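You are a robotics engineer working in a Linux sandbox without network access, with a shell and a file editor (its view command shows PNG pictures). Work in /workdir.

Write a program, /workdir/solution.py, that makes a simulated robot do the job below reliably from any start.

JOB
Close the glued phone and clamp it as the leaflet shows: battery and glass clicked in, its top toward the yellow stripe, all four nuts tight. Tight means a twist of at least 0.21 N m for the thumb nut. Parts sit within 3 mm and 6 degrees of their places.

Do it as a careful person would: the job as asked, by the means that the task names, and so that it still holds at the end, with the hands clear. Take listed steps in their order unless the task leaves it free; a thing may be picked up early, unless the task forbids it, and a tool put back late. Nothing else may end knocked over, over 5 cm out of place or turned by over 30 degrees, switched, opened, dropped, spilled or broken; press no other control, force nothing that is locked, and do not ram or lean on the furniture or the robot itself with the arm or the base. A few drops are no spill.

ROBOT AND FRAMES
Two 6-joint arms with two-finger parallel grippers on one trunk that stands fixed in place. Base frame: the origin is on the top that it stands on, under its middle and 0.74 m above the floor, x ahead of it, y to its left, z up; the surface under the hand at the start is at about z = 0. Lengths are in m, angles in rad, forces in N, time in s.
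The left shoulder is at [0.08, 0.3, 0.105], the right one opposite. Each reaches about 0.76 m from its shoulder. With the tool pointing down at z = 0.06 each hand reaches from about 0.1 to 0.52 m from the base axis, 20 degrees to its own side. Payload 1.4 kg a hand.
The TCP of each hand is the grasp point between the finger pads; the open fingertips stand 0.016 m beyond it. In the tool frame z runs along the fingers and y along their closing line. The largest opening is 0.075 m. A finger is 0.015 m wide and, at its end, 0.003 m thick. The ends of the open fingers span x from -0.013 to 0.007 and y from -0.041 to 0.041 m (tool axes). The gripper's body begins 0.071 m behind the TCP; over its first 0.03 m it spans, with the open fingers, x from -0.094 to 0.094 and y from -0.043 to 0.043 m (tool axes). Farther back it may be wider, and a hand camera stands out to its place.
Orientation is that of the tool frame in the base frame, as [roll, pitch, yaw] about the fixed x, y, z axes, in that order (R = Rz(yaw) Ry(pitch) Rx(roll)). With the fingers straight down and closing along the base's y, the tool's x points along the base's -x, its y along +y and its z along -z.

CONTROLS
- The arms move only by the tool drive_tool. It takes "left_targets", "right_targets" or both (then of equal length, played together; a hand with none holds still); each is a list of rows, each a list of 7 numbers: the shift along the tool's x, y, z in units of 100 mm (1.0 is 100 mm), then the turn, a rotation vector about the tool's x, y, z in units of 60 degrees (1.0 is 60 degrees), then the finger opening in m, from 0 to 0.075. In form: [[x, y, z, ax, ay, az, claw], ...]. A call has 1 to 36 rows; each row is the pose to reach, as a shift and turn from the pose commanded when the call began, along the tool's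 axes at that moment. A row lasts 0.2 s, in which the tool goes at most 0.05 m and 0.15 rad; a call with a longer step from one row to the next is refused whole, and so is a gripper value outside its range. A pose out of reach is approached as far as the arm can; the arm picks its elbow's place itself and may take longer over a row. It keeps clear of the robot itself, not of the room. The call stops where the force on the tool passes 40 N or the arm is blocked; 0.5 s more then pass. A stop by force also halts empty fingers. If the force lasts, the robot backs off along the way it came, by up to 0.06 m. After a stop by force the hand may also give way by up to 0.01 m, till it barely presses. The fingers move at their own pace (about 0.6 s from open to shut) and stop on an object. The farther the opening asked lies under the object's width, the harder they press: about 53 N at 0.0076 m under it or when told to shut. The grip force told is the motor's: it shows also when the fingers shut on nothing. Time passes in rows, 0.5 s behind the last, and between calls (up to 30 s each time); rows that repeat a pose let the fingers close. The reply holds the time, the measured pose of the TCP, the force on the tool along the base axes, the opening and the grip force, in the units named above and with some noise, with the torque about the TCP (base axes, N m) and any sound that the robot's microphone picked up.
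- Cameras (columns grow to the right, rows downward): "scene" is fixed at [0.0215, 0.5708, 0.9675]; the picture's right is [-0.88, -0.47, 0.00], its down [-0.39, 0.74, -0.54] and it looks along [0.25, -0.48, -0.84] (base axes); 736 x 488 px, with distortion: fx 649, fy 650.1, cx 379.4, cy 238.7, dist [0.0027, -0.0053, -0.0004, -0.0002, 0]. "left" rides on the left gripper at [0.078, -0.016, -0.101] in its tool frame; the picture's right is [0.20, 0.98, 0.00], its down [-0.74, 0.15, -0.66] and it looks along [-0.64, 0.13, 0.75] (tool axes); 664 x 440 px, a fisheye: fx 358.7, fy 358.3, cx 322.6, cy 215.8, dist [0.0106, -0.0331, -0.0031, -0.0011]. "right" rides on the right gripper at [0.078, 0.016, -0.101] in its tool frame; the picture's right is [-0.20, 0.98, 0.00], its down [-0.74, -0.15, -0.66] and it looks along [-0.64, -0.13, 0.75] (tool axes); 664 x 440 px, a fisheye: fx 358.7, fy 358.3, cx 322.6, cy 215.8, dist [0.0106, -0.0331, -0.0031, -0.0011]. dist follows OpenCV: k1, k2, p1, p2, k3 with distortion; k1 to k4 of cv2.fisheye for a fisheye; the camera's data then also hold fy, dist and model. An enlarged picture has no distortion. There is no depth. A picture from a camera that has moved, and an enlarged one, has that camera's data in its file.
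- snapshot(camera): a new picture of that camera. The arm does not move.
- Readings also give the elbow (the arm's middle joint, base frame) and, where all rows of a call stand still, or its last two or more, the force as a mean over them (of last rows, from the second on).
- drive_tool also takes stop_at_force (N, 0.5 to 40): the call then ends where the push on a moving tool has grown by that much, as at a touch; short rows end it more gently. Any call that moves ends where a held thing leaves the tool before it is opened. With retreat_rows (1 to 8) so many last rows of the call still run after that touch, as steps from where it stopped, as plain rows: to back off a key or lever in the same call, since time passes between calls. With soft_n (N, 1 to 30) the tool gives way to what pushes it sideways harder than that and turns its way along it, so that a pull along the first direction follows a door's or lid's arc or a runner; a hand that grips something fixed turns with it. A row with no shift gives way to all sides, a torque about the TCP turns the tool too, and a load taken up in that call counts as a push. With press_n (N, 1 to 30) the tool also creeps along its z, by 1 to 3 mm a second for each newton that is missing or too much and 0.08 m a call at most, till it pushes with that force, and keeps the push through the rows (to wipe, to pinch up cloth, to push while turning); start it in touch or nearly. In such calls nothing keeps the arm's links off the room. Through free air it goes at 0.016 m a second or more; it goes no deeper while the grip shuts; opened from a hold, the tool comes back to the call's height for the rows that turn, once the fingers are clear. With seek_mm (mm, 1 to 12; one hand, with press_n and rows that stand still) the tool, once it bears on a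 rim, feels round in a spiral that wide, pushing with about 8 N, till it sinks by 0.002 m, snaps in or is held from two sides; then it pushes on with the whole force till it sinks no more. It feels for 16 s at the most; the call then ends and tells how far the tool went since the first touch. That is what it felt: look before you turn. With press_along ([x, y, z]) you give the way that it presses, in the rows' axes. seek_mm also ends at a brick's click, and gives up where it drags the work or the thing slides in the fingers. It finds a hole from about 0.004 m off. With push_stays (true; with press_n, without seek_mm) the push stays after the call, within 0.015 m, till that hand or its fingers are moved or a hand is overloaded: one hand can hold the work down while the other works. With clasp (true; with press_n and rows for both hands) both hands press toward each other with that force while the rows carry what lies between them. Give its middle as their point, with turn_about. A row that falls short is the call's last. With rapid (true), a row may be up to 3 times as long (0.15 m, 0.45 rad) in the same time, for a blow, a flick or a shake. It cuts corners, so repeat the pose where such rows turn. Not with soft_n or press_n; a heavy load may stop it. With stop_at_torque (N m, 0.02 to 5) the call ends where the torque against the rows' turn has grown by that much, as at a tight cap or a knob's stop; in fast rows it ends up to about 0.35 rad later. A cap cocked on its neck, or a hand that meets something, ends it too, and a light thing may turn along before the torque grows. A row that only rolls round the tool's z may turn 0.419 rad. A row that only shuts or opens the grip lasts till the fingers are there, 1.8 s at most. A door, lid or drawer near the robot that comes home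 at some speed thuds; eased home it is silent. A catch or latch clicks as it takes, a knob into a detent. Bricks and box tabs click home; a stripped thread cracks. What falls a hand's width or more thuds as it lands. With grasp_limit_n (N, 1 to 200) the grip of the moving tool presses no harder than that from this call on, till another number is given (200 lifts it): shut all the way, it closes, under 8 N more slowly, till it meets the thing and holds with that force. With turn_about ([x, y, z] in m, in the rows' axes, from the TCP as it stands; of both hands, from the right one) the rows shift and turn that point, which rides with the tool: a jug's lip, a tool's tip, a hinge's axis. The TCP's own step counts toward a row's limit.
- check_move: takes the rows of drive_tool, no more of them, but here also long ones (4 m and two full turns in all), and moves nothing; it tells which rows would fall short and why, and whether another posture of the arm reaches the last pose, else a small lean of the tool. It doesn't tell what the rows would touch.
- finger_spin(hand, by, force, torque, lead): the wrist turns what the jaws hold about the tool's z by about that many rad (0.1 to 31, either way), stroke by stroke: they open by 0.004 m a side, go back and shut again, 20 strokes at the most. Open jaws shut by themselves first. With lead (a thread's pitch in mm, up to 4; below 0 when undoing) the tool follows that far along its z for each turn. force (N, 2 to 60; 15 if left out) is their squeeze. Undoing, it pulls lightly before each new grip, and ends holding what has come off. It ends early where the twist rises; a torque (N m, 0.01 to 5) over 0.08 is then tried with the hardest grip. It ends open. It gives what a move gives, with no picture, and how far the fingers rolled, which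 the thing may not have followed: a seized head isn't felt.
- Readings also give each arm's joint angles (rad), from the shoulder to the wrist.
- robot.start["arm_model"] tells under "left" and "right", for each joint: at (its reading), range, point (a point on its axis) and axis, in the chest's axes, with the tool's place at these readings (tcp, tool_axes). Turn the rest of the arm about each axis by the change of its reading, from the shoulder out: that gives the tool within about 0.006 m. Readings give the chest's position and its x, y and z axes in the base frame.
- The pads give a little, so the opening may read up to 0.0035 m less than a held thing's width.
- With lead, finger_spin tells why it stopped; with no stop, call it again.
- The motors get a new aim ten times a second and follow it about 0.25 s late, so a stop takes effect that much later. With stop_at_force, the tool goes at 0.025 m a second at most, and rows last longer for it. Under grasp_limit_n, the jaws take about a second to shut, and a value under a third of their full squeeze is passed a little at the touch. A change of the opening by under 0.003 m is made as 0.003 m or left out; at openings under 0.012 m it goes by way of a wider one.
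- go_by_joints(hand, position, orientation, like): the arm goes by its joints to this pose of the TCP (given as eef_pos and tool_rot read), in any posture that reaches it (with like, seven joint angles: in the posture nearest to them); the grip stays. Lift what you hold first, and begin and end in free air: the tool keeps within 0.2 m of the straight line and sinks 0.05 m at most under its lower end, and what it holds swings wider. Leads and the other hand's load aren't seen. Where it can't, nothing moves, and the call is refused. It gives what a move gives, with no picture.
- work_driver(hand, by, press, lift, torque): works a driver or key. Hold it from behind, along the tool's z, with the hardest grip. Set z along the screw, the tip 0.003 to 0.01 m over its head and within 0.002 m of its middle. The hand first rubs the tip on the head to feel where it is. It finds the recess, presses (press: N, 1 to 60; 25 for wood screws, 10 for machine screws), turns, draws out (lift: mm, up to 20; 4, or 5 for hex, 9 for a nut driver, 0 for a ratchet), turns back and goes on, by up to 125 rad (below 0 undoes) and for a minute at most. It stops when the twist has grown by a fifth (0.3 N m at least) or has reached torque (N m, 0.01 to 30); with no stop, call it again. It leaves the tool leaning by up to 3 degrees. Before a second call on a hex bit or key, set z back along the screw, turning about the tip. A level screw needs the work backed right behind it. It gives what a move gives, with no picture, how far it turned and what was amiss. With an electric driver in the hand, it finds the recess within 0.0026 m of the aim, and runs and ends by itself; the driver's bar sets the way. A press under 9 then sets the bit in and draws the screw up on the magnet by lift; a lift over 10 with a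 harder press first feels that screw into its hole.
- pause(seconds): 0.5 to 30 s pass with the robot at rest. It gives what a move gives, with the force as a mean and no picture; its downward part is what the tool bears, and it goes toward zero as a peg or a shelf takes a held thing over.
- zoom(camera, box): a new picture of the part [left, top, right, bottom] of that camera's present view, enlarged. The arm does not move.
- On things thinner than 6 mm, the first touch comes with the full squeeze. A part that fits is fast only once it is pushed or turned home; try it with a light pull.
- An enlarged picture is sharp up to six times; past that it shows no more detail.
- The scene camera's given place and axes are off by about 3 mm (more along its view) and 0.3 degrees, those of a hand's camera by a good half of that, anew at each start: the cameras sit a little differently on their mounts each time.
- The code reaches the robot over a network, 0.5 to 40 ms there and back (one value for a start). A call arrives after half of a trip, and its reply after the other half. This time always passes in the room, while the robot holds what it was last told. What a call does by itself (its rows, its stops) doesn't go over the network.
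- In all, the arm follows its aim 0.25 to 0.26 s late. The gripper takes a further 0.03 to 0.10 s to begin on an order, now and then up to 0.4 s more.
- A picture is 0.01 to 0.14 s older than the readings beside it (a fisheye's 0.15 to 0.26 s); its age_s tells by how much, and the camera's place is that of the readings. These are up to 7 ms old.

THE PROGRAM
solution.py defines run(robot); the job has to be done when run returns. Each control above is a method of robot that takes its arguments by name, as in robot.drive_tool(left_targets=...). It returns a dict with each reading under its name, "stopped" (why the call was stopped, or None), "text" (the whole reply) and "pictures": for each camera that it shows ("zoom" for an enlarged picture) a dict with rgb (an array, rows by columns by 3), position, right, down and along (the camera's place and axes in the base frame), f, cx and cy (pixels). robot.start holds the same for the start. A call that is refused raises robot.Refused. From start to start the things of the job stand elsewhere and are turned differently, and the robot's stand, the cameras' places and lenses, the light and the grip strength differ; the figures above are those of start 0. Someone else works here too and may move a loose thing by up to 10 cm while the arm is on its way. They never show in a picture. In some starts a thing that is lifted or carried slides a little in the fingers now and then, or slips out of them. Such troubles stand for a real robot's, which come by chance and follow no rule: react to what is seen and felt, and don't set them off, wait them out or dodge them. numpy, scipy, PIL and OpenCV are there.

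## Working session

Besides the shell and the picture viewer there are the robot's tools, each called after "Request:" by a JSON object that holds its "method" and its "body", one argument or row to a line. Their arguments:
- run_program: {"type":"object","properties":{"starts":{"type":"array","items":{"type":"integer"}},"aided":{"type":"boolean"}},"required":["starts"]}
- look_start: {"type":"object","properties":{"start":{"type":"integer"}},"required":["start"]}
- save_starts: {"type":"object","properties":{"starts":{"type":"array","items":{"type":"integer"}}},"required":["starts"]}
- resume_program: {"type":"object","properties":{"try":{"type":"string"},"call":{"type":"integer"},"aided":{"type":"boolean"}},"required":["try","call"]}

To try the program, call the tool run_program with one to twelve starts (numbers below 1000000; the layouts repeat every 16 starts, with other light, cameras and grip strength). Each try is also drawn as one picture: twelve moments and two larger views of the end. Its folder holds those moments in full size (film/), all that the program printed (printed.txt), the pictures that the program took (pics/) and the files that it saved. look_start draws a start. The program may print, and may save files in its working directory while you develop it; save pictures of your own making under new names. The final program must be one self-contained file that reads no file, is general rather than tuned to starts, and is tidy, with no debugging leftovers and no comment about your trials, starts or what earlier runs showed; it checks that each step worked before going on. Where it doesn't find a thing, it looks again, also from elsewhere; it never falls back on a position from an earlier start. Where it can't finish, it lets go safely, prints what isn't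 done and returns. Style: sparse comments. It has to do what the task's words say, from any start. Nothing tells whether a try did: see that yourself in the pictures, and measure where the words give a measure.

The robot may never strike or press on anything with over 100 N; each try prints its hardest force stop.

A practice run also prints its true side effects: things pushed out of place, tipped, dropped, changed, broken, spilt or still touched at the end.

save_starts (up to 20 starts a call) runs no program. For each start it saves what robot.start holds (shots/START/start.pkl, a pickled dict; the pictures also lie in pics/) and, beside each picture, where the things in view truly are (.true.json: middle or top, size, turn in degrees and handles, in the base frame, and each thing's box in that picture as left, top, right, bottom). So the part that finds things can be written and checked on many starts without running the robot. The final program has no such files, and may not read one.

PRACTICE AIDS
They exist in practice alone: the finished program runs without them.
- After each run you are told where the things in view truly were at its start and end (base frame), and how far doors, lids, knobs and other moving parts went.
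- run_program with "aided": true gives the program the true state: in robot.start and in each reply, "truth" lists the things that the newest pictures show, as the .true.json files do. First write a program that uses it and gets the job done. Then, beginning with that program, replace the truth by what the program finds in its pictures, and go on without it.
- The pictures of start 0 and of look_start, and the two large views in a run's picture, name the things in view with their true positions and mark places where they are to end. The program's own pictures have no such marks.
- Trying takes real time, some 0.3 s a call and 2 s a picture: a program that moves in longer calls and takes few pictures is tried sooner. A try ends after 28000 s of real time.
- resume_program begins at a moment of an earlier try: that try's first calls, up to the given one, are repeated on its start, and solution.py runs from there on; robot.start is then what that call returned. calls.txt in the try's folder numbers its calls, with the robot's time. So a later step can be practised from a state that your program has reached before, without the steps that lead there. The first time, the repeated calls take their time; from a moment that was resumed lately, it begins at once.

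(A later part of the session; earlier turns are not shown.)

```bash
cd /workdir; cat src/a_geom.py src/d_arm.py
```

```text
from collections import Counter, namedtuple
from functools import lru_cache

import cv2
import numpy as np
from scipy.spatial import ConvexHull
from scipy.spatial.transform import Rotation

MM = 0.001
DEG = np.pi / 180
UP = np.array([0.0, 0.0, 1.0])
UNITS = np.array([MM] * 3 + [DEG] * 3)


# ---------------------------------------------------------------- geometry

def pose(R=None, p=None):
    T = np.eye(4)
    if R is not None:
        T[:3, :3] = R
    if p is not None:
        T[:3, 3] = p
    return T


def shift(x, y, z):
    return pose(p=(x, y, z))


def turn(axis, a):
    i, j = ((1, 2), (2, 0), (0, 1))["xyz".index(axis)]
    T = np.zeros(np.shape(a) + (4, 4)) + np.eye(4)
    T[..., i, i] = T[..., j, j] = np.cos(a)
    T[..., j, i] = np.sin(a)
    T[..., i, j] = -T[..., j, i]
    return T


def flat(x, y, z, yaw):
    return shift(x, y, z) @ turn("z", yaw)


def inv(T):
    return pose(T[:3, :3].T, -T[:3, :3].T @ T[:3, 3])


def apply(T, pts):
    return np.asarray(pts, float) @ T[:3, :3].T + T[:3, 3]


def rotmat(v):
    return cv2.Rodrigues(np.array(v, float))[0]


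def rotvec(R):
    return Rotation.from_matrix(R[:3, :3]).as_rotvec()


def step(v):
    return pose(rotmat(v[3:]), v[:3])


def unstep(T):
    return np.r_[T[:3, 3], rotvec(T)]


def wrap(a, period=2 * np.pi):
    return (a + period / 2) % period - period / 2


def unit(v):
    return v / (np.linalg.norm(v, axis=-1, keepdims=True) + 1e-12)


def norm(v):
    return float(np.linalg.norm(v))


def yaw_of(T):
    return float(np.arctan2(T[1, 0] - T[0, 1], T[0, 0] + T[1, 1]))


def tilt_of(T):
    return float(np.arccos(np.clip(T[2, 2], -1, 1)))


def raised(T, dz):
    return shift(0, 0, dz) @ T


def easing(rows):
    """Shares of a way that takes so many rows at full speed, with a gentle start and end."""
    n = int(rows) + 3
    speed = np.minimum(np.minimum(np.arange(1, n + 1), np.arange(n, 0, -1)) / 3, 1)
    return np.cumsum(speed) / speed.sum()


def blend(A, B, s):
    return pose(A[:3, :3] @ rotmat(s * rotvec(inv(A) @ B)), (1 - s) * A[:3, 3] + s * B[:3, 3])


# ---------------------------------------------------------------- arm kinematics

ROOT = {"left": np.array([0.06, 0.3, 0.1051]), "right": np.array([0.06, -0.3, 0.1051])}
SHOULDER, UPPER, FORE, FORE_BEND, WRIST = 0.02, 0.264, 0.2522, 0.2402, 0.0741
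TOOL = shift(0.044, 0, 0.1662)
Q_LOW = np.array([-2.5, -1.53, 0.56, -1.535, -1.53, -2.059])
Q_HIGH = np.array([2.5, 2.05, 3.05, 1.535, 1.53, 2.059])


def links(side, q):
    """Frames at the six joints, then the tool, for one or many postures."""
    q = np.transpose(q)
    a = shift(*ROOT[side]) @ turn("z", q[0])
    b = a @ shift(SHOULDER, 0, 0) @ turn("y", q[1])
    c = b @ shift(0, 0, UPPER) @ turn("y", q[2] - FORE_BEND)
    d = c @ shift(0, 0, FORE) @ turn("y", q[3] + FORE_BEND)
    e = d @ shift(0, 0, WRIST) @ turn("x", q[4])
    f = e @ turn("z", q[5])
    return a, b, c, d, e, f, f @ TOOL


def forward(side, q):
    return links(side, q)[-1]


def inverse(side, T):
    """Joint angles of the elbow-up posture for one or many poses; NaN beyond the arm's length."""
    W = T @ inv(TOOL)
    x, y, z = np.moveaxis(W[..., :3, 3] - ROOT[side], -1, 0)
    az = np.arctan2(y, x)
    cos, sin = np.cos(az)[..., None], np.sin(az)[..., None]
    out, across = cos * W[..., 0, :3] + sin * W[..., 1, :3], cos * W[..., 1, :3] - sin * W[..., 0, :3]
    pitch = np.arctan2(out[..., 2], W[..., 2, 2]) % (2 * np.pi)
    side_lean = -np.arcsin(np.clip(across[..., 2], -1, 1))
    roll = np.arctan2(across[..., 0], across[..., 1])
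    r = np.hypot(x, y) - SHOULDER - WRIST * np.sin(pitch)
    h = z - WRIST * np.cos(pitch)
    c = (r * r + h * h - UPPER ** 2 - FORE ** 2) / (2 * UPPER * FORE)
    bend = np.arccos(np.where(np.abs(c) < 0.995, c, np.nan))
    lift = np.arctan2(r, h) - np.arctan2(FORE * np.sin(bend), UPPER + FORE * c)
    elbow = bend + FORE_BEND
    return np.stack([az, lift, elbow, pitch - lift - elbow, side_lean, roll], -1)


def leeway(q):
    """Smallest distance of a joint from its limits, in rad."""
    return np.nan_to_num(np.minimum(q - Q_LOW, Q_HIGH - q).min(-1), nan=-1.0)


def jacobian(side, q, point):
    """Motion (shift, turn; base axes) per joint motion of a point given in the tool's frame."""
    frames = links(side, q)
    tip = apply(frames[-1], point)
    axes = np.array([F[:3, k] for F, k in zip(frames, (2, 1, 1, 1, 0, 2))])
    arms = tip - np.array([F[:3, 3] for F in frames[:6]])
    return np.vstack([np.cross(axes, arms).T, axes.T])


def tool_down(p, yaw, tilt=0.0):
    """Tool pose at p: the camera looks toward yaw, the fingers lean that way by tilt."""
    return flat(*p, yaw) @ turn("y", np.pi - tilt)


# ---------------------------------------------------------------- what is believed about cameras, arms and parts

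class Trouble(Exception):
    """A step went wrong and may be tried again."""


class Stuck(Trouble):
    """Trying again won't help."""


class Belief:
    """Joint covariance of the errors of all arms, cameras and parts (an error-state Kalman filter)."""

    def __init__(self):
        self.P = np.zeros((0, 0))

    def add(self, sigma):
        self.P = np.pad(self.P, (0, len(sigma)))
        index = np.arange(len(self.P) - len(sigma), len(self.P))
        self.loosen(index, sigma)
        return index

    def loosen(self, index, sigma, keep=1.0):
        self.P[index] *= np.reshape(keep, (-1, 1))
        self.P[:, index] *= keep
        self.P[index, index] += np.square(sigma)

    def sight_line(self, eye, part):
        """The part's pose in the camera, and how that depends on all errors."""
        def seen_with(dx):
            return inv(eye.camera(eye.x + dx)) @ part.pose

        T, eps = seen_with(0), 1e-5
        H = np.zeros((6, len(self.P)))
        H[:, eye.index] = np.transpose([unstep(inv(T) @ seen_with(eps * e)) for e in np.eye(len(eye.x))]) / eps
        H[:, part.index] = np.eye(6)
        return T, H

    def expect(self, eye, part):
        """The part's pose in the camera, how far it may be off, and what an offset tells about all errors."""
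        T, H = self.sight_line(eye, part)
        spread = np.linalg.cholesky(H @ self.P @ H.T + np.diag((UNITS * eye.noise) ** 2))
        return T, spread, np.linalg.solve(spread, H @ self.P).T

    def pin(self, eye, part, yaw):
        """Takes it as known in which direction the camera has the part and, within yaw, how it is turned."""
        T, H = self.sight_line(eye, part)
        ray = np.r_[unit(inv(T)[:3, 3]), 0, 0, 0]
        doubt = np.diag((UNITS * [3, 3, 3, 100, 100, yaw]) ** 2) + np.outer(ray, ray)
        self.P -= self.P @ H.T @ np.linalg.solve(H @ self.P @ H.T + doubt, H @ self.P)


class SceneCamera:
    name, held = "scene", None
    noise = np.array([0.4, 0.4, 0.4, 0.1, 0.1, 0.1])

    def __init__(self, belief, picture):
        self.mount = picture.pose
        self.x = np.zeros(6)
        self.index = belief.add(UNITS * [3, 3, 5, 0.3, 0.3, 0.3])

    def camera(self, x=None):
        return self.mount @ step(self.x if x is None else x)

    def absorb(self, dx):
        self.x = self.x + dx


class Part:
    def __init__(self, belief, kind, T, sigma):
        self.belief, self.kind, self.pose = belief, kind, T
        self.index = belief.add(UNITS * sigma)
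        self.slot, self.moves = None, 0

    def put(self, T, sigma):
        self.pose = T
        self.belief.loosen(self.index, UNITS * sigma, keep=0.0)

    def absorb(self, dx):
        self.pose = self.pose @ step(dx)

    @property
    def resting(self):
        """Its pose, lifted where that would reach into the table."""
        return raised(self.pose, max(-apply(self.pose, self.kind.shape.points)[:, 2].min(), 0))


# ---------------------------------------------------------------- an arm

PLAY = DEG * np.array([0.2, 0.1, 0.1, 0.15, 0.17, 0.12])
LAG = DEG * np.array([0.2, 0.4, 0.42, 0.35, 0.35, 0.3])
JITTER = DEG * np.array([0.09, 0.15, 0.17, 0.14, 0.12, 0.14])
WANDER = 0.15 * DEG
STIFFNESS = np.array([80, 80, 80, 10, 10, 10])
Q_MID = np.array([0.0, 0.5, 1.5, 1.2, 0.0, 0.0])
JOINT_SETS = [np.flatnonzero([k >> j & 1 for j in range(6)]) for k in range(1, 64)]
WIDE_OPEN = 0.075


class Wire:
    """The line to the robot; keeps its newest readings."""

    def __init__(self, robot):
        self.robot, self.readings, self.sounds = robot, robot.start, ""

    def call(self, control, **args):
        try:
            reply = getattr(self.robot, control)(**args)
        except self.robot.Refused as refusal:
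            raise Trouble(f"{control} refused: {refusal}")
        if "t" in reply:
            self.readings = reply
            self.sounds += str(reply.get("heard") or "")
        return reply

    def pause(self):
        self.call("pause", seconds=0.5)

    def picture(self, camera, box=None):
        if box is None:
            return Picture(self.call("snapshot", camera=camera)["pictures"][camera])
        return Picture(self.call("zoom", camera=camera, box=[int(round(v)) for v in box])["pictures"]["zoom"])


class Arm:
    """Moves in true poses. Its errors x are: stand, joint offsets, joint gains, passing joint errors, tool."""
    noise = np.array([0.12, 0.12, 0.12, 0.06, 0.06, 0.06])

    def __init__(self, wire, belief, name, picture):
        self.wire, self.belief, self.name = wire, belief, name
        self.command = self.reading
        self.link = inverse(name, self.reading)
        self.mount = inv(self.reading) @ picture.pose
        self.jaws = self.opening
        self.x = np.zeros(30)
        self.index = belief.add(np.r_[UNITS * [1.5, 1.5, 1.5, 0.15, 0.15, 0.15], DEG * np.array([1.5, 2, 2, 2.5, 1.5, 3]),
                                      DEG * np.array([0.3, 0.8, 0.8, 0.8, 0.3, 0.3]), [WANDER] * 6,
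                                      UNITS * [1, 1, 1, 0.2, 0.2, 0.2]])
        self.held = self.grip = None
        self.busy = True

    @property
    def reading(self):
        r = self.wire.readings
        return pose(Rotation.from_euler("xyz", r[self.name + "_tool_rot"]).as_matrix(), r[self.name + "_eef_pos"])

    @property
    def opening(self):
        return self.wire.readings[self.name + "_opening"]

    @property
    def force(self):
        r = self.wire.readings
        return np.array(r.get(self.name + "_mean force", r[self.name + "_wrist_force"]))

    @property
    def torque(self):
        return np.array(self.wire.readings[self.name + "_wrist_torque"])

    @property
    def pose(self):
        return self.model(self.link, self.x)

    def model(self, q, x):
        return step(x[:6]) @ forward(self.name, q + x[6:12] + x[12:18] * (q - Q_MID) + x[18:24]) @ step(x[24:])

    def joints(self, T):
        x = self.x
        q = inverse(self.name, inv(step(x[:6])) @ T @ inv(step(x[24:])))
        return (q - x[6:12] - x[18:24] + x[12:18] * Q_MID) / (1 + x[12:18])

    def camera(self, x=None):
        return self.model(self.link, self.x if x is None else x) @ self.mount

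    def absorb(self, dx):
        self.x = self.x + dx

    def hand(self, seen=False, spread=None):
        """Palm and fingers as bodies before the hand's camera."""
        palm = Body(PALM, inv(self.mount), spread=spread, seen=False, margin=1.2 * MM)
        return [palm] + [Body(FINGERS[g], shift(0, g * self.opening / 2, 0), palm, seen=seen, margin=1.2 * MM)
                         for g in (1, -1)]

    def note(self, way):
        """Takes up the gear play along the way gone and ages the passing errors."""
        before, q = self.link, inverse(self.name, self.reading)
        for aim in way:
            self.link = np.clip(self.link, aim - PLAY - LAG, aim + PLAY + LAG)
        self.link = np.clip(self.link, q - PLAY, q + PLAY)
        moved = np.abs(np.diff([before, *way, self.link], axis=0)).sum(0) if len(way) > 4 else np.abs(self.link - before)
        keep = np.exp(-moved / (12 * DEG)) * (1 - 0.1 * np.minimum(moved / (0.3 * DEG), 1))
        self.x[18:24] *= keep
        self.belief.loosen(self.index[18:24], WANDER * np.sqrt(1 - keep ** 2), keep)

    def send(self, aims, jaws=None, **options):
        """Plays joint aims as rows; returns why the robot stopped, if it did."""
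        jaws = np.broadcast_to(self.jaws if jaws is None else jaws, len(aims))
        rows, last, q = [], self.command, inverse(self.name, self.command)
        for aim, width in zip(aims, jaws):
            d = unstep(inv(last) @ forward(self.name, aim))
            n = int(max(norm(d[:3]) / 0.045, norm(d[3:]) / 0.146) / (3 if options.get("rapid") else 1)) + 1
            rows += [(q + (aim - q) * k / n, width) for k in range(1, n + 1)]
            last, q = forward(self.name, aim), aim
        while rows:
            count = len(rows) if len(rows) <= 36 else min(36, len(rows) - 4)
            batch, rows = rows[:count], rows[count:]
            targets = [[*map(float, unstep(inv(self.command) @ forward(self.name, q)) / (UNITS * ([100] * 3 + [60] * 3))),
                        float(np.clip(width, 0, WIDE_OPEN))] for q, width in batch]
            stopped = self.wire.call("drive_tool", **{self.name + "_targets": targets}, **options)["stopped"]
            self.jaws = batch[-1][1]
            self.command = self.reading if stopped else forward(self.name, batch[-1][0])
            self.note([] if stopped else [q for q, _ in batch])
            if stopped:
                return stopped
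        return None

    def aims(self, way):
        """Joint aims that run ahead of a way by the friction's lag; idle joints keep their aim."""
        lead = np.clip((inverse(self.name, self.command) - self.link) / (PLAY + LAG), -1, 1)
        aims = []
        for a, b in zip([self.link, *way], way):
            lead = np.clip(lead + (b - a) / (0.08 * DEG), -1, 1)
            aims.append(np.clip(b + lead * (PLAY + LAG), Q_LOW, Q_HIGH))
        return aims

    def attempt(self, way, jaws=None, rest=2, **options):
        if np.isnan(way).any():
            raise Trouble("out of reach")
        aims = self.aims(way)
        return self.send(aims + aims[-1:] * rest, jaws, **options)

    def follow(self, way, jaws=None, rest=2):
        stopped = self.attempt(way, jaws, rest)
        if stopped:
            raise Trouble(stopped)

    def reach(self, T):
        """Joint angles for this pose, leaning the tool about its tip as little as the joints demand."""
        tip = apply(T, [0, 0, TIP])
        axis = unit(np.cross(tip - ROOT[self.name], UP))
        leans = DEG * np.r_[np.arange(0, 10, 0.25), np.arange(10, 60), -np.arange(0.25, 10, 0.25), -np.arange(10, 40)]
        poses = np.tile(shift(*tip), (len(leans), 1, 1))
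        poses[:, :3, :3] = Rotation.from_rotvec(np.outer(leans, axis)).as_matrix() @ T[:3, :3]
        q = self.joints(poses @ shift(0, 0, -TIP))
        return q[np.argmax(np.minimum(leeway(q), 1.2 * DEG) - 0.001 * np.abs(leans))]

    def line(self, goal, pace=10 * MM):
        start = self.pose
        d = unstep(inv(start) @ goal)
        n = int(max(norm(d[:3]) / pace, norm(d[3:]) / 0.12)) + 1
        return [self.reach(blend(start, goal, k / n)) for k in range(1, n + 1)]

    def loaded(self, q, force):
        """The joint aim that makes the fingertips push with this force when they are held at q."""
        return q + jacobian(self.name, q, (0, 0, TIP))[:3].T @ force / STIFFNESS

    def glide(self, goal, pace=10 * MM, jaws=None, rest=2):
        self.follow(self.line(goal, pace), jaws, rest)

    def set_jaws(self, width, rest=2):
        stopped = self.send([inverse(self.name, self.command)] * (1 + rest), width)
        if stopped:
            raise Trouble(stopped)

    def miss(self, goal, point):
        now = self.pose
        return np.r_[apply(goal, point) - apply(now, point), rotvec(goal @ inv(now))]

    def settle(self, goal, tolerance, point=(0, 0, TIP), tries=8):
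        """Nudges as few joints as will do till a point of the tool is within tolerance (mm, degrees; base axes)."""
        tolerance, boost = UNITS * tolerance, np.zeros(6)
        leaning = self.model(self.reach(goal), self.x)
        goal = shift(*(apply(goal, point) - apply(leaning, point))) @ leaning
        for done in range(tries):
            miss = self.miss(goal, point) / tolerance
            if np.abs(miss).max() < 1:
                return done
            J = jacobian(self.name, self.link, point) / tolerance[:, None]
            best = (np.inf, None, None)
            for joints in JOINT_SETS:
                dq = np.linalg.lstsq(J[:, joints], miss, rcond=None)[0]
                cost = norm(miss - J[:, joints] @ dq) ** 2 + norm(J[:, joints] * JITTER[joints]) ** 2
                best = min(best, (cost, joints, dq), key=lambda b: b[0])
            _, joints, dq = best
            aim, before = inverse(self.name, self.command), self.link
            aim[joints] = before[joints] + dq + np.sign(dq) * (PLAY + LAG + boost)[joints]
            stopped = self.send([np.clip(aim, Q_LOW, Q_HIGH)] * 3)
            if stopped:
                raise Trouble(stopped)
            stuck = (self.link - before)[joints] / dq < 0.35
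            boost[joints] = np.where(stuck, boost[joints] + 0.1 * DEG, 0)
        return tries
```

```bash
cd /workdir; cat src/e_plan.py
```

```text
# ---------------------------------------------------------------- room for the hand

def hand_points():
    """Points under one finger (y from its pad) and under the rest of the hand, in the tool's frame."""
    finger = []
    for z in np.r_[np.arange(16, -4, -2.5), np.arange(-4, -60, -5)]:
        back = np.interp(-z, [-16, 19, 46, 60], [-5.5, -35, -64, -94])
        thick = np.interp(-z, [-16, 19, 46, 60], [3, 9.5, 22, 24])
        n = int((7 - back) / 7) + 2
        finger += [(x, y, z) for x in np.linspace(back, 7, n) for y in (0, thick)]
        finger += [(x, y, z) for x in (back, 7) for y in np.arange(6, thick, 6)]
    body = [(x, y, -58) for x in np.linspace(-96, 16, 15) for y in np.linspace(-50, 50, 13)]
    body += [(x, y, -78) for x in np.linspace(20, 100, 9) for y in np.linspace(-40, 40, 9)]
    body += [(x, y, z) for x, y in ring(-44, 0, 45, 12) for z in (-130, -190, -250)]
    body += [(100, y, -125) for y in (-40, 0, 40)]
    return np.array(finger) * MM, np.array(body) * MM


FINGER_POINTS, BODY_POINTS = hand_points()


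# The robot keeps these balls on its hand (x, y, z, radius) out of these boxes (x, y, half sizes) and off its upper arm.
GUARD_BALLS = MM * np.array([(x, g * y, z, r) for g in (1, -1) for x, y, z, r in
                             [(1, 38, -1, 31), (-57, 47, -57, 42), (-3, 50, -53, 38), (120, 23, -127, 7)]])
GUARD_BOXES = MM * np.array([(60, 300, 17, 83, 51), (60, -300, 17, 83, 51), (0, 0, 25, 25, 400)])


def guard_room(side, q):
    """How far the hand is from where the robot would stop it for its own sake."""
    _, shoulder, *_, tool = links(side, q)
    balls = GUARD_BALLS[:, :3] @ np.swapaxes(tool[:, :3, :3], 1, 2) + tool[:, None, :3, 3]
    local = (balls - shoulder[:, None, :3, 3]) @ shoulder[:, :3, :3]
    local[..., 2] -= np.clip(local[..., 2], -10 * MM, UPPER)
    gaps = [np.linalg.norm(local, axis=-1) - 23 * MM]
    for x, y, *size in GUARD_BOXES:
        gaps.append(np.linalg.norm(np.maximum(np.abs(balls - [x, y, 0]) - size, 0), axis=-1))
    return (np.min(gaps, 0) - GUARD_BALLS[:, 3]).min(-1)


def hand_cloud(opening):
    finger = FINGER_POINTS + [0, opening / 2, 0]
    return np.vstack([finger, finger * [1, -1, 1], BODY_POINTS])


class Terrain:
    """Heights of everything on the table, one cell per mm."""
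    corner, cells = np.array([-0.2, -1.0]), (1100, 1900)

    def __init__(self, solids):
        self.height = np.zeros(self.cells, np.uint8)
        for points in sorted(solids, key=lambda p: p[:, 2].max()):
            outline = cv2.convexHull(np.round((points[:, :2] - self.corner)[:, ::-1] / MM).astype(np.int32))
            cv2.fillConvexPoly(self.height, outline, int(np.clip(np.ceil(points[:, 2].max() / MM - 0.3), 0, 255)))
        self.grown = {}

    def under(self, points, margin):
        if margin not in self.grown:
            self.grown[margin] = cv2.dilate(self.height, cv2.getStructuringElement(
                cv2.MORPH_ELLIPSE if margin < 5 else cv2.MORPH_RECT, (2 * margin + 1,) * 2))
        cell = np.clip(np.round((points[..., :2] - self.corner) / MM), 0, np.array(self.cells) - 1).astype(int)
        return self.grown[margin][cell[..., 0], cell[..., 1]] * MM

    def clearance(self, poses, cloud, margin, floor=0.0):
        """Height of each pose's lowest point over whatever stands within margin (mm) of it."""
        points = cloud @ np.swapaxes(poses[..., :3, :3], -1, -2) + poses[..., None, :3, 3]
        under = self.under(points, margin)
        return (np.minimum(points[..., 2], 0.254) - np.where(under > 0, np.maximum(under, floor), floor)).min(-1)

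    def elbow_room(self, arm, q):
        out = SHOULDER + UPPER * np.sin(q[:, 1:2])
        return self.under(ROOT[arm.name][:2] + out * np.c_[np.cos(q[:, 0]), np.sin(q[:, 0])], 65) < 0.25


# ---------------------------------------------------------------- choosing grips and ways

TILTS = DEG * np.array([0, 5, 10, 15, 20, 25, 30, 35, -5, -10, -15, -20, -25, -30, -35, -40])


class Grip:
    """The tool's pose in the part's frame, leaning about the line on which the fingers close."""

    def __init__(self, grip, tilt):
        x, y, z, yaw, width, cost = grip
        self.width, self.tilt = width * MM, tilt
        self.cost = cost + (tilt / (18 * DEG)) ** 2 * (1 if tilt > 0 else 1.5)
        self.pose = tool_down(MM * np.array([x, y, z + 5.5 * abs(np.sin(tilt))]), yaw * DEG, tilt) @ shift(0, 0, -TIP)


@lru_cache
def kind_grips(kind):
    itself, grips = Terrain(kind.shape.hulls), [Grip(grip, tilt) for grip in kind.grips for tilt in TILTS]
    return [grip for grip in grips if itself.clearance(grip.pose, hand_cloud(grip.width + 5 * MM), 1, floor=-1.0) > 0]


def strain(arm, poses, lift, opening, terrain):
    """What it costs to stand at each pose and to rise from it by lift; infinite where that can't be done."""
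    q = arm.joints(poses)
    room = np.minimum(leeway(q), leeway(arm.joints(raised(poses, lift))))
    cost = np.where(room > 3 * DEG, (np.maximum(12 * DEG - room, 0) / (7 * DEG)) ** 2, np.inf)
    able = np.flatnonzero(np.isfinite(cost))
    guard = guard_room(arm.name, q[able])
    cost[able] += np.where(guard > -8 * MM, (np.maximum(24 * MM - guard, 0) / (8 * MM)) ** 2, np.inf)
    able, cloud = np.flatnonzero(np.isfinite(cost)) if terrain else [], hand_cloud(min(opening, WIDE_OPEN))
    for some in (able[k:k + 100] for k in range(0, len(able), 100)):
        tight = terrain.clearance(poses[some], cloud, 2, floor=0.5 * MM)
        roomy = terrain.clearance(poses[some], cloud[cloud[:, 2] < 5 * MM], 7)
        clear = (tight > -0.01 * MM) & terrain.elbow_room(arm, q[some])
        cost[some] += np.where(clear, np.clip((6 * MM - roomy) / (8 * MM), 0, 2), np.inf)
    return cost


def eased(arm, corners, pace):
    """Rows along a polyline of joint angles that start and end gently."""
    corners = np.array(corners)
    poses = [forward(arm.name, q) for q in corners]
    need = [max(norm(d[:3]) / pace, norm(d[3:]) / 0.135, np.abs(b - a).max() / 0.16, 1e-6)
            for a, b, d in zip(corners, corners[1:], (unstep(inv(A) @ B) for A, B in zip(poses, poses[1:])))]
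    along = np.r_[0, np.cumsum(need)]
    at = easing(along[-1]) * along[-1]
    return list(np.stack([np.interp(at, along, corners[:, j]) for j in range(6)], 1))


def route(arm, goal, terrain, cloud, pace):
    """Up, across at the lowest height that is clear, and down to the goal."""
    start = arm.pose

    def column(T, z):
        n = int(max(z - T[2, 3], 0) / 0.02) + 1
        return [arm.reach(raised(T, max(z - T[2, 3], 0) * k / n)) for k in range(1, n + 1)]

    def drawn_in(T, z, radius):
        out = (T[:3, 3] - ROOT[arm.name]) * [1, 1, 0]
        return arm.reach(shift(*(out * (np.clip(norm(out), 0.2, radius) / norm(out) - 1))) @ raised(T, max(z - T[2, 3], 0)))

    best = (-np.inf, None)
    for z, radius in [(z, None) for z in (0.07, 0.09, 0.11, 0.13)] + [(z, r) for r in (0.36, 0.26) for z in (0.12, 0.16)]:
        up, down = column(start, z), column(goal, z)[::-1]
        via = [up[-1]] + ([drawn_in(T, z, radius) for T in (start, goal)] if radius else []) + [down[0]]
        if leeway(np.array(via)).min() < -1 * DEG:
            continue
        across = [a + (b - a) * s for a, b in zip(via, via[1:])
                  for s in np.linspace(0, 1, int(np.abs(b - a).max() / 0.06) + 2)]
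        poses = np.array([arm.model(q, arm.x) for q in across])
        clear = terrain.clearance(poses, cloud, 12, floor=28 * MM) - ~terrain.elbow_room(arm, np.array(across))
        clear = np.minimum(clear, 4 * guard_room(arm.name, np.array(across)))
        best = max(best, (clear.min(), [arm.link] + up + across + down + [arm.reach(goal)]), key=lambda b: b[0])
        if best[0] > 12 * MM:
            break
    if best[0] < -20 * MM:
        raise Trouble("no clear way")
    return eased(arm, best[1], pace)
```

```bash
cd /workdir; cat src/g_bench.py src/h_job.py
```

```text
# ---------------------------------------------------------------- the bench: seeing and moving

ON_TABLE = np.array([6, 6, 0.6, 0.3, 0.3, 6])
ANYHOW = np.array([6, 6, 4, 6, 6, 6])
AS_SEEN = np.array([0.3, 0.3, 0.2, 0.2, 0.2, 0.3])
SEATED = np.array([1.0, 1.0, 0.3, 0.2, 0.2, 1.0])
ASKEW = np.array([3, 3, 3, 4, 4, 4])
IN_GRIP = np.array([1, 0.3, 1, 0.8, 1.5, 0.8])
OWN_BODY = [(ring(0, 0, 55), 300)] + [solid for y in (-300, 300) for solid in
                                      [(ring(60, y, 36), 130), (rect(24, 96, y - 100, y + 100), 20)]]


class Slot:
    """A place in the clamp, the heights at which its part engages and is let go, and the aim's tolerance (mm)."""

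    def __init__(self, kind, x, y, z, yaw, entry, release, tolerance):
        self.kind, self.pose = kind, flat(x * MM, y * MM, z * MM, yaw * DEG)
        self.entry, self.drop, self.tolerance = (entry - z) * MM, (release - z) * MM, tolerance
        self.part = self.seat = None
        self.done, self.tries = False, 0


class Bench:
    def __init__(self, robot):
        self.wire, self.belief = Wire(robot), Belief()
        self.first = {name: Picture(data) for name, data in robot.start["pictures"].items()}
        self.scene = SceneCamera(self.belief, self.first["scene"])
        self.arms = [Arm(self.wire, self.belief, name, self.first[name]) for name in ("left", "right")]
        self.parts, self.fixtures, self.slots, self.base, self.lost = [], [], [], None, {}

    def forget(self, part):
        self.parts = [p for p in self.parts if p is not part]
        self.lost[part.kind] = part.pose[:3, 3]

    def lying(self):
        return [p for p in self.parts if p.slot is None and all(arm.held is not p for arm in self.arms)]

    def terrain(self, without=(), mover=None, mats=()):
        placed = [(p.kind, p.pose) for p in self.lying() if p not in without]
        placed += [(s.kind, self.base.pose @ s.seat) for s in self.slots if s.part and s.part not in without]
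        solids = [apply(T, hull) for kind, T in placed for hull in kind.shape.hulls]
        solids += [MM * np.c_[outline, np.full(len(outline), z)] for outline, z in OWN_BODY]
        solids += [apply(arm.pose, hand_cloud(arm.opening)) + 0.2 * UP for arm in self.arms if mover not in (None, arm)]
        return Terrain(solids + self.fixtures + list(mats))

    # ------------------------------------------------------------ seeing

    def staged(self, eye, part, T, spread, slip, extra):
        """The bodies that a picture of this part shows or is hidden by."""
        main = Body(part.kind.shape, T, spread=spread)
        bodies = {part: main}
        if part.kind is BASE:
            for slot in self.slots:
                if slot.part:
                    bodies[slot.part] = Body(slot.kind.shape, slot.seat, main, loose(*extra.get(slot.part, AS_SEEN)))
        for other in self.lying():
            if other is not part and norm((other.pose - part.pose)[:2, 3]) < other.kind.radius + part.kind.radius + 0.03:
                bodies[other] = Body(other.kind.shape, T @ inv(part.pose) @ other.pose, seen=False, margin=2 * MM)
        if eye is not self.scene:
            bodies["palm"], bodies["finger"], bodies["thumb"] = eye.hand()
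            if eye.held:
                bodies["grip"] = Body(None, shift(0, 0, TIP), bodies["palm"], loose(*(slip * IN_GRIP)))
                bodies[eye.held] = Body(eye.held.kind.shape, shift(0, 0, -TIP) @ eye.grip, bodies["grip"], margin=0.8 * MM)
        return bodies

    def match(self, eye, pictures, part, slip=1.0, extra=None, tries=4):
        """Fits a part, what is in the hand and the extra seated parts, from several first guesses."""
        extra = extra or {}
        T, spread, gain = self.belief.expect(eye, part)
        sizes = np.linalg.norm(spread, axis=1)
        off = max((sizes[:3].max() + sizes[3:].max() * part.kind.radius) / MM, slip if eye.held else 0,
                  *(sigma[0] for sigma in extra.values()))
        reach = [r for r in (16, 8, 4) if r < 4 * off] + [2, 1.2]
        rng, best = np.random.default_rng(0), (-np.inf, None)
        for attempt in range(tries):
            bodies = self.staged(eye, part, T, spread, slip, extra)
            free = [bodies[key] for key in (part, "grip", *extra) if key in bodies]
            for body in free if attempt else ():
                body.z = rng.normal(size=len(body.z)) * 0.8
            fit(pictures, list(bodies.values()), reach)
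            wanted = [bodies[key].support for key in (part, eye.held, *extra) if key]
            best = max(best, (sum(wanted) - 0.003 * sum(norm(b.z) ** 2 for b in free), bodies), key=lambda b: b[0])
            if min(wanted) > 0.9:
                break
        return best[1], gain

    def trust(self, eye, part, bodies, gain):
        """Updates all beliefs from a fit; the second round takes up what the linear step has left."""
        main = bodies[part]
        z, noise = main.z, (UNITS * eye.noise) ** 2 * np.linalg.solve(main.spread.T, main.z)
        for _ in range(2):
            dx = gain @ z
            for thing in [self.scene, *self.arms, *self.parts]:
                thing.absorb(dx[thing.index])
            z = np.linalg.solve(main.spread, unstep(inv(part.pose) @ eye.camera() @ main.pose) - noise)
        self.belief.P -= gain @ (np.eye(6) - main.cov) @ gain.T
        if eye.held and bodies[eye.held].support > 0.5:
            eye.grip = eye.mount @ bodies[eye.held].pose

    def zoom(self, eye, points, margin=20):
        """A picture of just the part of the view that holds these points."""
        frame = self.first[eye.name]
        uv = frame.project(apply(inv(eye.camera()), points))
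        low, high = np.maximum(uv.min(0) - margin, 0), np.minimum(uv.max(0) + margin, frame.size)
        shape = frame.size / frame.size[1] if eye is self.scene else np.ones(2)
        size = max(((high - low) / shape).max(), 82 if eye is self.scene else 130) * shape
        if size[1] > 400:
            return self.wire.picture(eye.name)
        corner = np.clip((low + high - size) / 2, 0, frame.size - size)
        return self.wire.picture(eye.name, np.r_[corner, corner + size])

    def look(self, eye, part, focus=None, **options):
        """Sees a part about where it is expected and updates all beliefs. Returns the fitted bodies or None."""
        self.belief.loosen(part.index, UNITS * ([0.1, 0.1, 0, 0, 0, 0.04] if part is self.base else [0.3, 0.3, 0, 0, 0, 0.3]))
        for again in (False, True):
            if part is self.base and eye is not self.scene:
                pictures = [self.wire.picture(eye.name)] + ([] if focus is None else [self.zoom(eye, focus)])
            else:
                pictures = [self.zoom(eye, apply(part.pose, part.kind.shape.points), 50 if again else 30)]
            bodies, gain = self.match(eye, pictures, part, **options)
            main = bodies[part]
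            if main.support > part.kind.proof and main.matched > 14 and (again or norm(main.z) < 4.5):
                self.trust(eye, part, bodies, gain)
                return bodies
            if not again:
                self.wire.pause()
                self.belief.loosen(part.index, UNITS * [3, 3, 1, 0.5, 0.5, 2])
                options["tries"] = 12
        return None

    def find_fingers(self, arm, pictures):
        """Corrects the camera's place on the hand from pictures of the open fingers."""
        mount = Body(None, np.eye(4), spread=loose(1.5, 1.5, 2.2, 0.12, 0.12, 0.12))
        palm, *fingers = arm.hand(seen=True)
        palm.parent, palm.shape = mount, None
        fit(pictures, [mount, palm, *fingers], (6, 3, 1.5, 1))
        arm.mount = inv(palm.pose)
        return min(f.support for f in fingers)

    # ------------------------------------------------------------ moving

    def travel(self, arm, goal, jaws=None):
        for other in self.arms:
            if other is not arm and other.busy:
                self.park(other)
        self.carry(arm, goal, jaws)
        arm.busy = True
        self.wire.pause()

    def carry(self, arm, goal, jaws=None):
        cloud = hand_cloud(max(arm.opening, jaws or 0))
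        if arm.held:
            cloud = np.vstack([cloud, apply(arm.grip, arm.held.kind.shape.edges[::2, 0])])
        way = route(arm, goal, self.terrain(mover=arm), cloud, 0.028 if arm.held else 0.042)
        widths = None if jaws is None else [arm.jaws if k < len(way) // 2 else jaws for k in range(len(way) + 1)]
        arm.follow(way, widths, rest=1)

    def park(self, arm):
        az = 0.0 if arm.name == "left" else -35 * DEG
        self.carry(arm, tool_down(ROOT[arm.name] * [1, 1, 0] + [0.18 * np.cos(az), 0.18 * np.sin(az), 0.15], az))
        arm.busy = False


# ---------------------------------------------------------------- choosing what to move, and how

LOOSE_ROOM = 5 * MM
DETOUR = 3.0

# A part is taken as turned by way_in; it goes to a slot as turned by way_out or, with no slot, to that pose on the table.
Move = namedtuple("Move", "cost part arm grip way_in slot way_out")


def cheapest(moves):
    return min(filter(None, moves), key=lambda move: move.cost, default=None)


class Planner(Survey):
    def __init__(self, robot):
        super().__init__(robot)
        self.slots = [Slot(CRADLE, -50.7, 0, 15.4, 180, 22.5, 15, 0.7), Slot(CRADLE, 50.7, 0, 15.4, 0, 22.5, 15, 0.7),
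                      Slot(PHONE, 0, 0, 23, 0, 38, 23, 0.9), Slot(BATTERY, 2, 0, 26.3, 0, 26.3, 27.2, 0.55),
                      Slot(GLASS, 0, 0, 30, 0, 36.5, 31, 0.7), Slot(PAD, 0, 0, 32.6, 0, 38, 32.6, 0.8)]
        self.slots += [Slot(SLEEVE, x, y, 15.4, 0, STUD_TOP, 21, 0.6) for x, y in STUDS]
        self.slots += [Slot(BAR, x, 0, 43.5, 0, STUD_TOP, 44.5, 0.6) for x in (-42, 42)]
        self.slots += [Slot(NUT, x, y, 53.6, 0, STUD_TOP, 58, 0.45) for x, y in STUDS]
        self.phone, self.failed = self.slots[2], Counter()

    def above(self, slot, lift):
        """The pose of a part lifted from its place; battery and glass go by the phone."""
        T = slot.pose
        if slot.kind in (BATTERY, GLASS):
            T = flat(*self.phone.seat[:2, 3], 0, yaw_of(self.phone.seat)) @ T
        return self.base.pose @ raised(T, lift)

    def options(self, target, T, lift, room, terrain, onward=0):
        """For each arm and grip: the lowest strain at a part or slot over its like turns, and that turn.

        The hand must be able to go on clockwise by onward such turns, and had better manage one more."""
        kind, found = target.kind, {}
        for arm in self.arms:
            for grip in kind_grips(kind) if norm((T[:3, 3] - ROOT[arm.name])[:2]) < 0.7 else ():
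                cost = strain(arm, T @ kind.alike @ grip.pose, lift, grip.width + room, terrain)
                if onward:
                    cost = np.max([np.roll(cost, k) for k in range(onward + 1)], 0) + np.isinf(np.roll(cost, onward + 1))
                if np.isfinite(cost.min()):
                    extra = grip.cost / 2 + DETOUR * self.failed[target, arm, grip]
                    found[arm, grip] = (cost.min() + extra, kind.alike[cost.argmin()])
        return found

    def takes(self, part, terrain):
        return self.options(part, part.resting, 20 * MM, part.kind.room, terrain)

    def gives(self, slot, terrain):
        lift = slot.entry + 6 * MM - slot.drop
        return self.options(slot, self.above(slot, slot.drop), lift, LOOSE_ROOM, terrain, 2 * (slot.kind is NUT))

    def put_down(self, part, takes, gives=None, avoid=None):
        """The easiest move to a free pose on the table from which one of the grips in gives can take the part on."""
        def costs(options, room, terrain):
            keys = [k for arm in self.arms for k in sorted((k for k in options if k[0] is arm), key=lambda k: options[k][0])[:6]]
            return keys, np.array([options[arm, grip][0] + strain(arm, poses @ grip.pose, 20 * MM, grip.width + room, terrain)
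                                   for arm, grip in keys])

        if not takes or gives == {}:
            return None
        terrain, size = self.terrain(without=[part], mats=self.mats), part.kind.size
        outline = np.array([(x, y, 0) for x in np.linspace(-size[0], size[0], int(size[0] / 0.009) + 2)
                            for y in np.linspace(-size[1], size[1], int(size[1] / 0.009) + 2)])
        spots = self.spots[self.on_table(self.spots, part.kind.radius + 0.03)]
        if avoid is not None:
            spots = spots[np.linalg.norm(spots - avoid.pose[:3, 3], axis=1) > avoid.kind.radius + part.kind.radius + 0.07]
        poses = (np.array([shift(*p) for p in spots])[:, None] @ NUT.alike).reshape(-1, 4, 4)
        poses = np.concatenate([some[terrain.clearance(some, outline, 12) > -MM] for some in np.array_split(poses, 20)])
        if not len(poses):
            return None
        extra = np.linalg.norm(poses[:, :3, 3] - part.pose[:3, 3], axis=1) * 2
        extra += np.concatenate([terrain.clearance(some, outline, 28) < -MM for some in np.array_split(poses, 20)])
        for ground in (None, terrain):
            keys, there = costs(takes, LOOSE_ROOM, ground)
            total = extra + there.min(0) + costs(gives or takes, part.kind.room, ground)[1].min(0)
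            order = np.argsort(total)[:300]
            poses, extra, best = poses[order], extra[order], keys[there[:, order[0]].argmin()]
        return Move(total.min() + DETOUR, part, *best, takes[best][1], None, poses[0]) if np.isfinite(total.min()) else None

    def plan(self, parts, slots, without=()):
        """The easiest move toward one of the slots: straight there, or first to a handier pose on the table."""
        terrain = self.terrain(without=[*without, *(p for p in parts if p.pose[2, 3] > STAND + 2 * MM)])
        gives = {slot: self.gives(slot, terrain) for slot in slots}
        takes = {part: self.takes(part, self.terrain(without=[part, *without])) for part in parts}
        best = cheapest(Move(takes[part][key][0] + cost, part, *key, takes[part][key][1], slot, way)
                        for part in parts for slot in slots for key, (cost, way) in gives[slot].items() if key in takes[part])
        if best and (best.cost < DETOUR or best.part.moves):
            return best
        anywhere = dict(sorted((item for slot in slots for item in gives[slot].items()), key=lambda item: -item[1][0]))
        return cheapest([best] + [self.put_down(part, takes[part], anywhere) for part in parts if part.moves < 3])

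    def choose(self, kind):
        """The next move for this kind, if need be that of another part out of the way."""
        slots = [s for s in self.slots if s.kind is kind and not s.part]
        parts = [p for p in self.lying() if p.kind is kind]
        move = self.plan(parts, slots)
        pairs = [(part, other) for part in parts for other in self.lying() if other not in (part, self.base)]
        for part, other in sorted(pairs, key=lambda p: norm((p[0].pose - p[1].pose)[:2, 3]) - p[1].kind.radius)[:5]:
            if not move and other.moves < 3 and self.plan([part], slots, [other]):
                move = self.put_down(other, self.takes(other, self.terrain(without=[other])), avoid=part)
        return move


# ---------------------------------------------------------------- taking and placing

class Handling(Planner):
    def take(self, move):
        part, arm, grip = move.part, move.arm, move.grip

        def goal(lift=0.0):
            return raised(part.pose @ move.way_in @ grip.pose, lift)

        def sight(**options):
            if part not in self.parts or not self.look(arm, part, **options):
                self.forget(part)
                raise Trouble(f"the {part.kind.name} isn't where it was")

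        above = part.kind.height - apply(grip.pose, [0, 0, TIP])[2] + 8 * MM
        self.travel(arm, goal(above + 14 * MM), WIDE_OPEN)
        known = set(self.parts)
        self.spot(arm, [k for k in KINDS if any(s.kind is k and not s.part for s in self.slots)])
        sight(tries=10)
        if set(self.parts) - known:
            raise Trouble("there is a new part nearby")
        arm.glide(goal(above), jaws=min(grip.width + part.kind.room, WIDE_OPEN))
        sight()
        arm.settle(goal(above), [1.5, 1.5, 3, 1.5, 1.5, 1.5])
        arm.glide(goal(1.5 * MM), 6 * MM)
        sight()
        arm.settle(goal(), [1.2, 1.2, part.kind.give, 0.9, 0.9, 1.2])
        held = inv(arm.pose) @ part.pose @ move.way_in
        if norm(arm.miss(goal(), (0, 0, TIP))[:3]) < 4 * MM:
            arm.set_jaws(0.0, rest=3)
        if abs(arm.opening - grip.width + 1.5 * MM) > 3.5 * MM:
            self.failed[part, arm, grip] += 1
            raise Trouble("missed the grip")
        arm.held, arm.grip = part, shift(0, -apply(held @ grip.pose, [0, 0, TIP])[1], 0) @ held
        arm.glide(raised(arm.pose, 18 * MM), 5 * MM)

    def let_go(self, arm):
        arm.held = None
        arm.set_jaws(min(arm.opening + 1.5 * MM + LOOSE_ROOM, WIDE_OPEN))
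        self.withdraw(arm)

    def withdraw(self, arm):
        arm.glide(raised(arm.pose, 16 * MM), 4 * MM, rest=0)
        arm.glide(raised(arm.pose, 20 * MM), 8 * MM, WIDE_OPEN)

    def set_down(self, arm, T):
        """Lowers the held part till the table stops it."""
        part = arm.held
        self.travel(arm, raised(T, 30 * MM) @ inv(arm.grip))
        self.review(arm, self.wire.picture(arm.name))
        for lift in (8, 2, -1, -4, -7, -10, -14):
            goal = raised(T, lift * MM) @ inv(arm.grip)
            arm.glide(goal, 4 * MM)
            if lift < 0 and arm.miss(goal, arm.grip[:3, 3])[2] < -3 * MM:
                break
        here = arm.pose @ arm.grip
        part.put(flat(*here[:2, 3], 0, yaw_of(here)), ON_TABLE)
        part.moves += 1
        self.let_go(arm)
        if not self.look(arm, part, tries=10):
            self.forget(part)

    def see_base(self, arm, focus=None, **options):
        seen = self.look(arm, self.base, focus, **options)
        if not seen:
            self.forget(self.base)
            raise Trouble("the base isn't where it was")
        return seen

    def sight_load(self, arm, slot, slip):
        """Sees the held part and the clamp in one view."""
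        extra = {self.phone.part: 2 * AS_SEEN} if slot.kind is BATTERY else {}
        for slip, tries in ((slip, 8 if slip > 1 else 3), (5, 24)):
            here = arm.pose @ arm.grip
            focus = np.vstack([apply(raised(here, z), slot.kind.shape.points) for z in (0, -12 * MM)])
            seen = self.see_base(arm, focus, slip=slip, extra=extra, tries=tries)
            if seen[arm.held].support > 0.5:
                for part in extra:
                    part.slot.seat = seen[part].local
                return
        raise Trouble("can't see the part in the hand")

    def offset(self, arm, slot, way):
        """How the held part lies to its place, in mm and degrees."""
        return unstep(inv(self.above(slot, 0) @ way) @ arm.pose @ arm.grip) / UNITS

    def line_up(self, arm, slot, way, lift, height=1.5):
        yaw = 30 if slot.kind in (SLEEVE, NUT) else slot.tolerance / slot.kind.radius * MM / DEG
        for attempt in range(5):
            self.sight_load(arm, slot, 0.7)
            tolerance = np.array([slot.tolerance, slot.tolerance, height, 1.2, 1.2, yaw]) * (1 + 0.1 * attempt)
            if arm.settle(self.above(slot, lift) @ way @ inv(arm.grip), tolerance, arm.grip[:3, 3], tries=5) == 0:
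                break

    def insert(self, arm, slot, way):
        def go(lift, pace):
            goal = self.above(slot, lift) @ way @ inv(arm.grip)
            arm.glide(goal, pace)
            return -arm.miss(goal, arm.grip[:3, 3])[2]

        clear = max(slot.entry + 14 * MM, STUD_TOP * MM + 6 * MM - slot.pose[2, 3])
        self.travel(arm, self.above(slot, clear) @ way @ inv(arm.grip))
        self.sight_load(arm, slot, 2.0)
        for _ in range(5):
            go(slot.entry + 3 * MM, 6 * MM)
            self.line_up(arm, slot, way, slot.entry + 3 * MM)
            if slot.entry - slot.drop < 10 * MM or go(slot.entry - 6 * MM, 3 * MM) < 3.5 * MM:
                go(slot.drop, 4 * MM)
                if slot.kind is BATTERY:
                    self.line_up(arm, slot, way, slot.drop + 0.3 * MM, 0.8)
                self.sight_load(arm, slot, 1.0)
                off = self.offset(arm, slot, way)
                if off[2] < slot.drop / MM + 2.5 and norm(off[:2]) < 2.5:
                    return
        raise Trouble("the part won't go in")

    def assign(self, part, slot, way, lift=0.0):
        slot.part, part.slot, slot.seat = part, slot, inv(self.base.pose) @ self.above(slot, lift) @ way
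        slot.tries = 0

    def overlook(self, slot, fresh):
        """An arm whose camera has the slot in view: the one that is there, or the easiest to bring."""
        T = self.base.pose @ slot.seat
        for arm in self.arms:
            if arm.busy and not fresh and norm((arm.pose - T)[:2, 3]) < 0.04:
                return arm
        terrain, choices = self.terrain(), []
        for arm in self.arms:
            for tilt in TILTS:
                poses = np.array([tool_down([*T[:2, 3], 0.1], a, tilt) for a in np.arange(0, 360, 30) * DEG])
                costs = strain(arm, poses, 0, WIDE_OPEN, terrain) + (tilt / (18 * DEG)) ** 2
                costs += 3 * np.array([norm(rotvec(inv(arm.pose) @ P)) < 0.7 for P in poses]) * arm.busy
                choices.append((costs.min(), arm, poses[costs.argmin()]))
        _, arm, goal = min(choices, key=lambda c: c[0])
        self.travel(arm, goal, WIDE_OPEN)
        return arm

    def see_seat(self, arm, slot, spread, tries=8):
        """How the slot's part lies to its place (mm, degrees), or None if it isn't seen."""
        focus = apply(self.base.pose @ slot.seat, slot.kind.shape.points)
        seen = self.see_base(arm, focus, extra={slot.part: spread}, tries=tries)
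        if seen[slot.part].support < 0.6:
            return None
        slot.seat = seen[slot.part].local
        offs = [unstep(inv(self.above(slot, 0) @ way) @ self.base.pose @ slot.seat) / UNITS for way in slot.kind.alike]
        return min(offs, key=lambda off: abs(off[5]))

    def inspect(self, slot):
        """Makes sure that a part sits in its place and returns how; otherwise the part counts as loose again."""
        highest = {BATTERY: 2.0, PAD: 2.5, BAR: 2.5, NUT: 7.0}.get(slot.kind, 1.3)
        for fresh in (False, True):
            arm = self.overlook(slot, fresh)
            for spread, tries in ((SEATED, 8), (ASKEW, 24)):
                off = self.see_seat(arm, slot, spread, tries)
                if off is not None and norm(off[:2]) < 2.2 and off[2] < highest and norm(off[3:5]) < 3:
                    if abs(off[5]) < 4 or slot.kind.turns > 2:
                        return off
        part = self.vacate(slot)
        if off is None:
            self.forget(part)
        raise Trouble(f"the {slot.kind.name} doesn't sit right")

    def vacate(self, slot):
        part = slot.part
        part.put(self.base.pose @ slot.seat, SEATED * 2)
        slot.part = part.slot = None
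        return part
```

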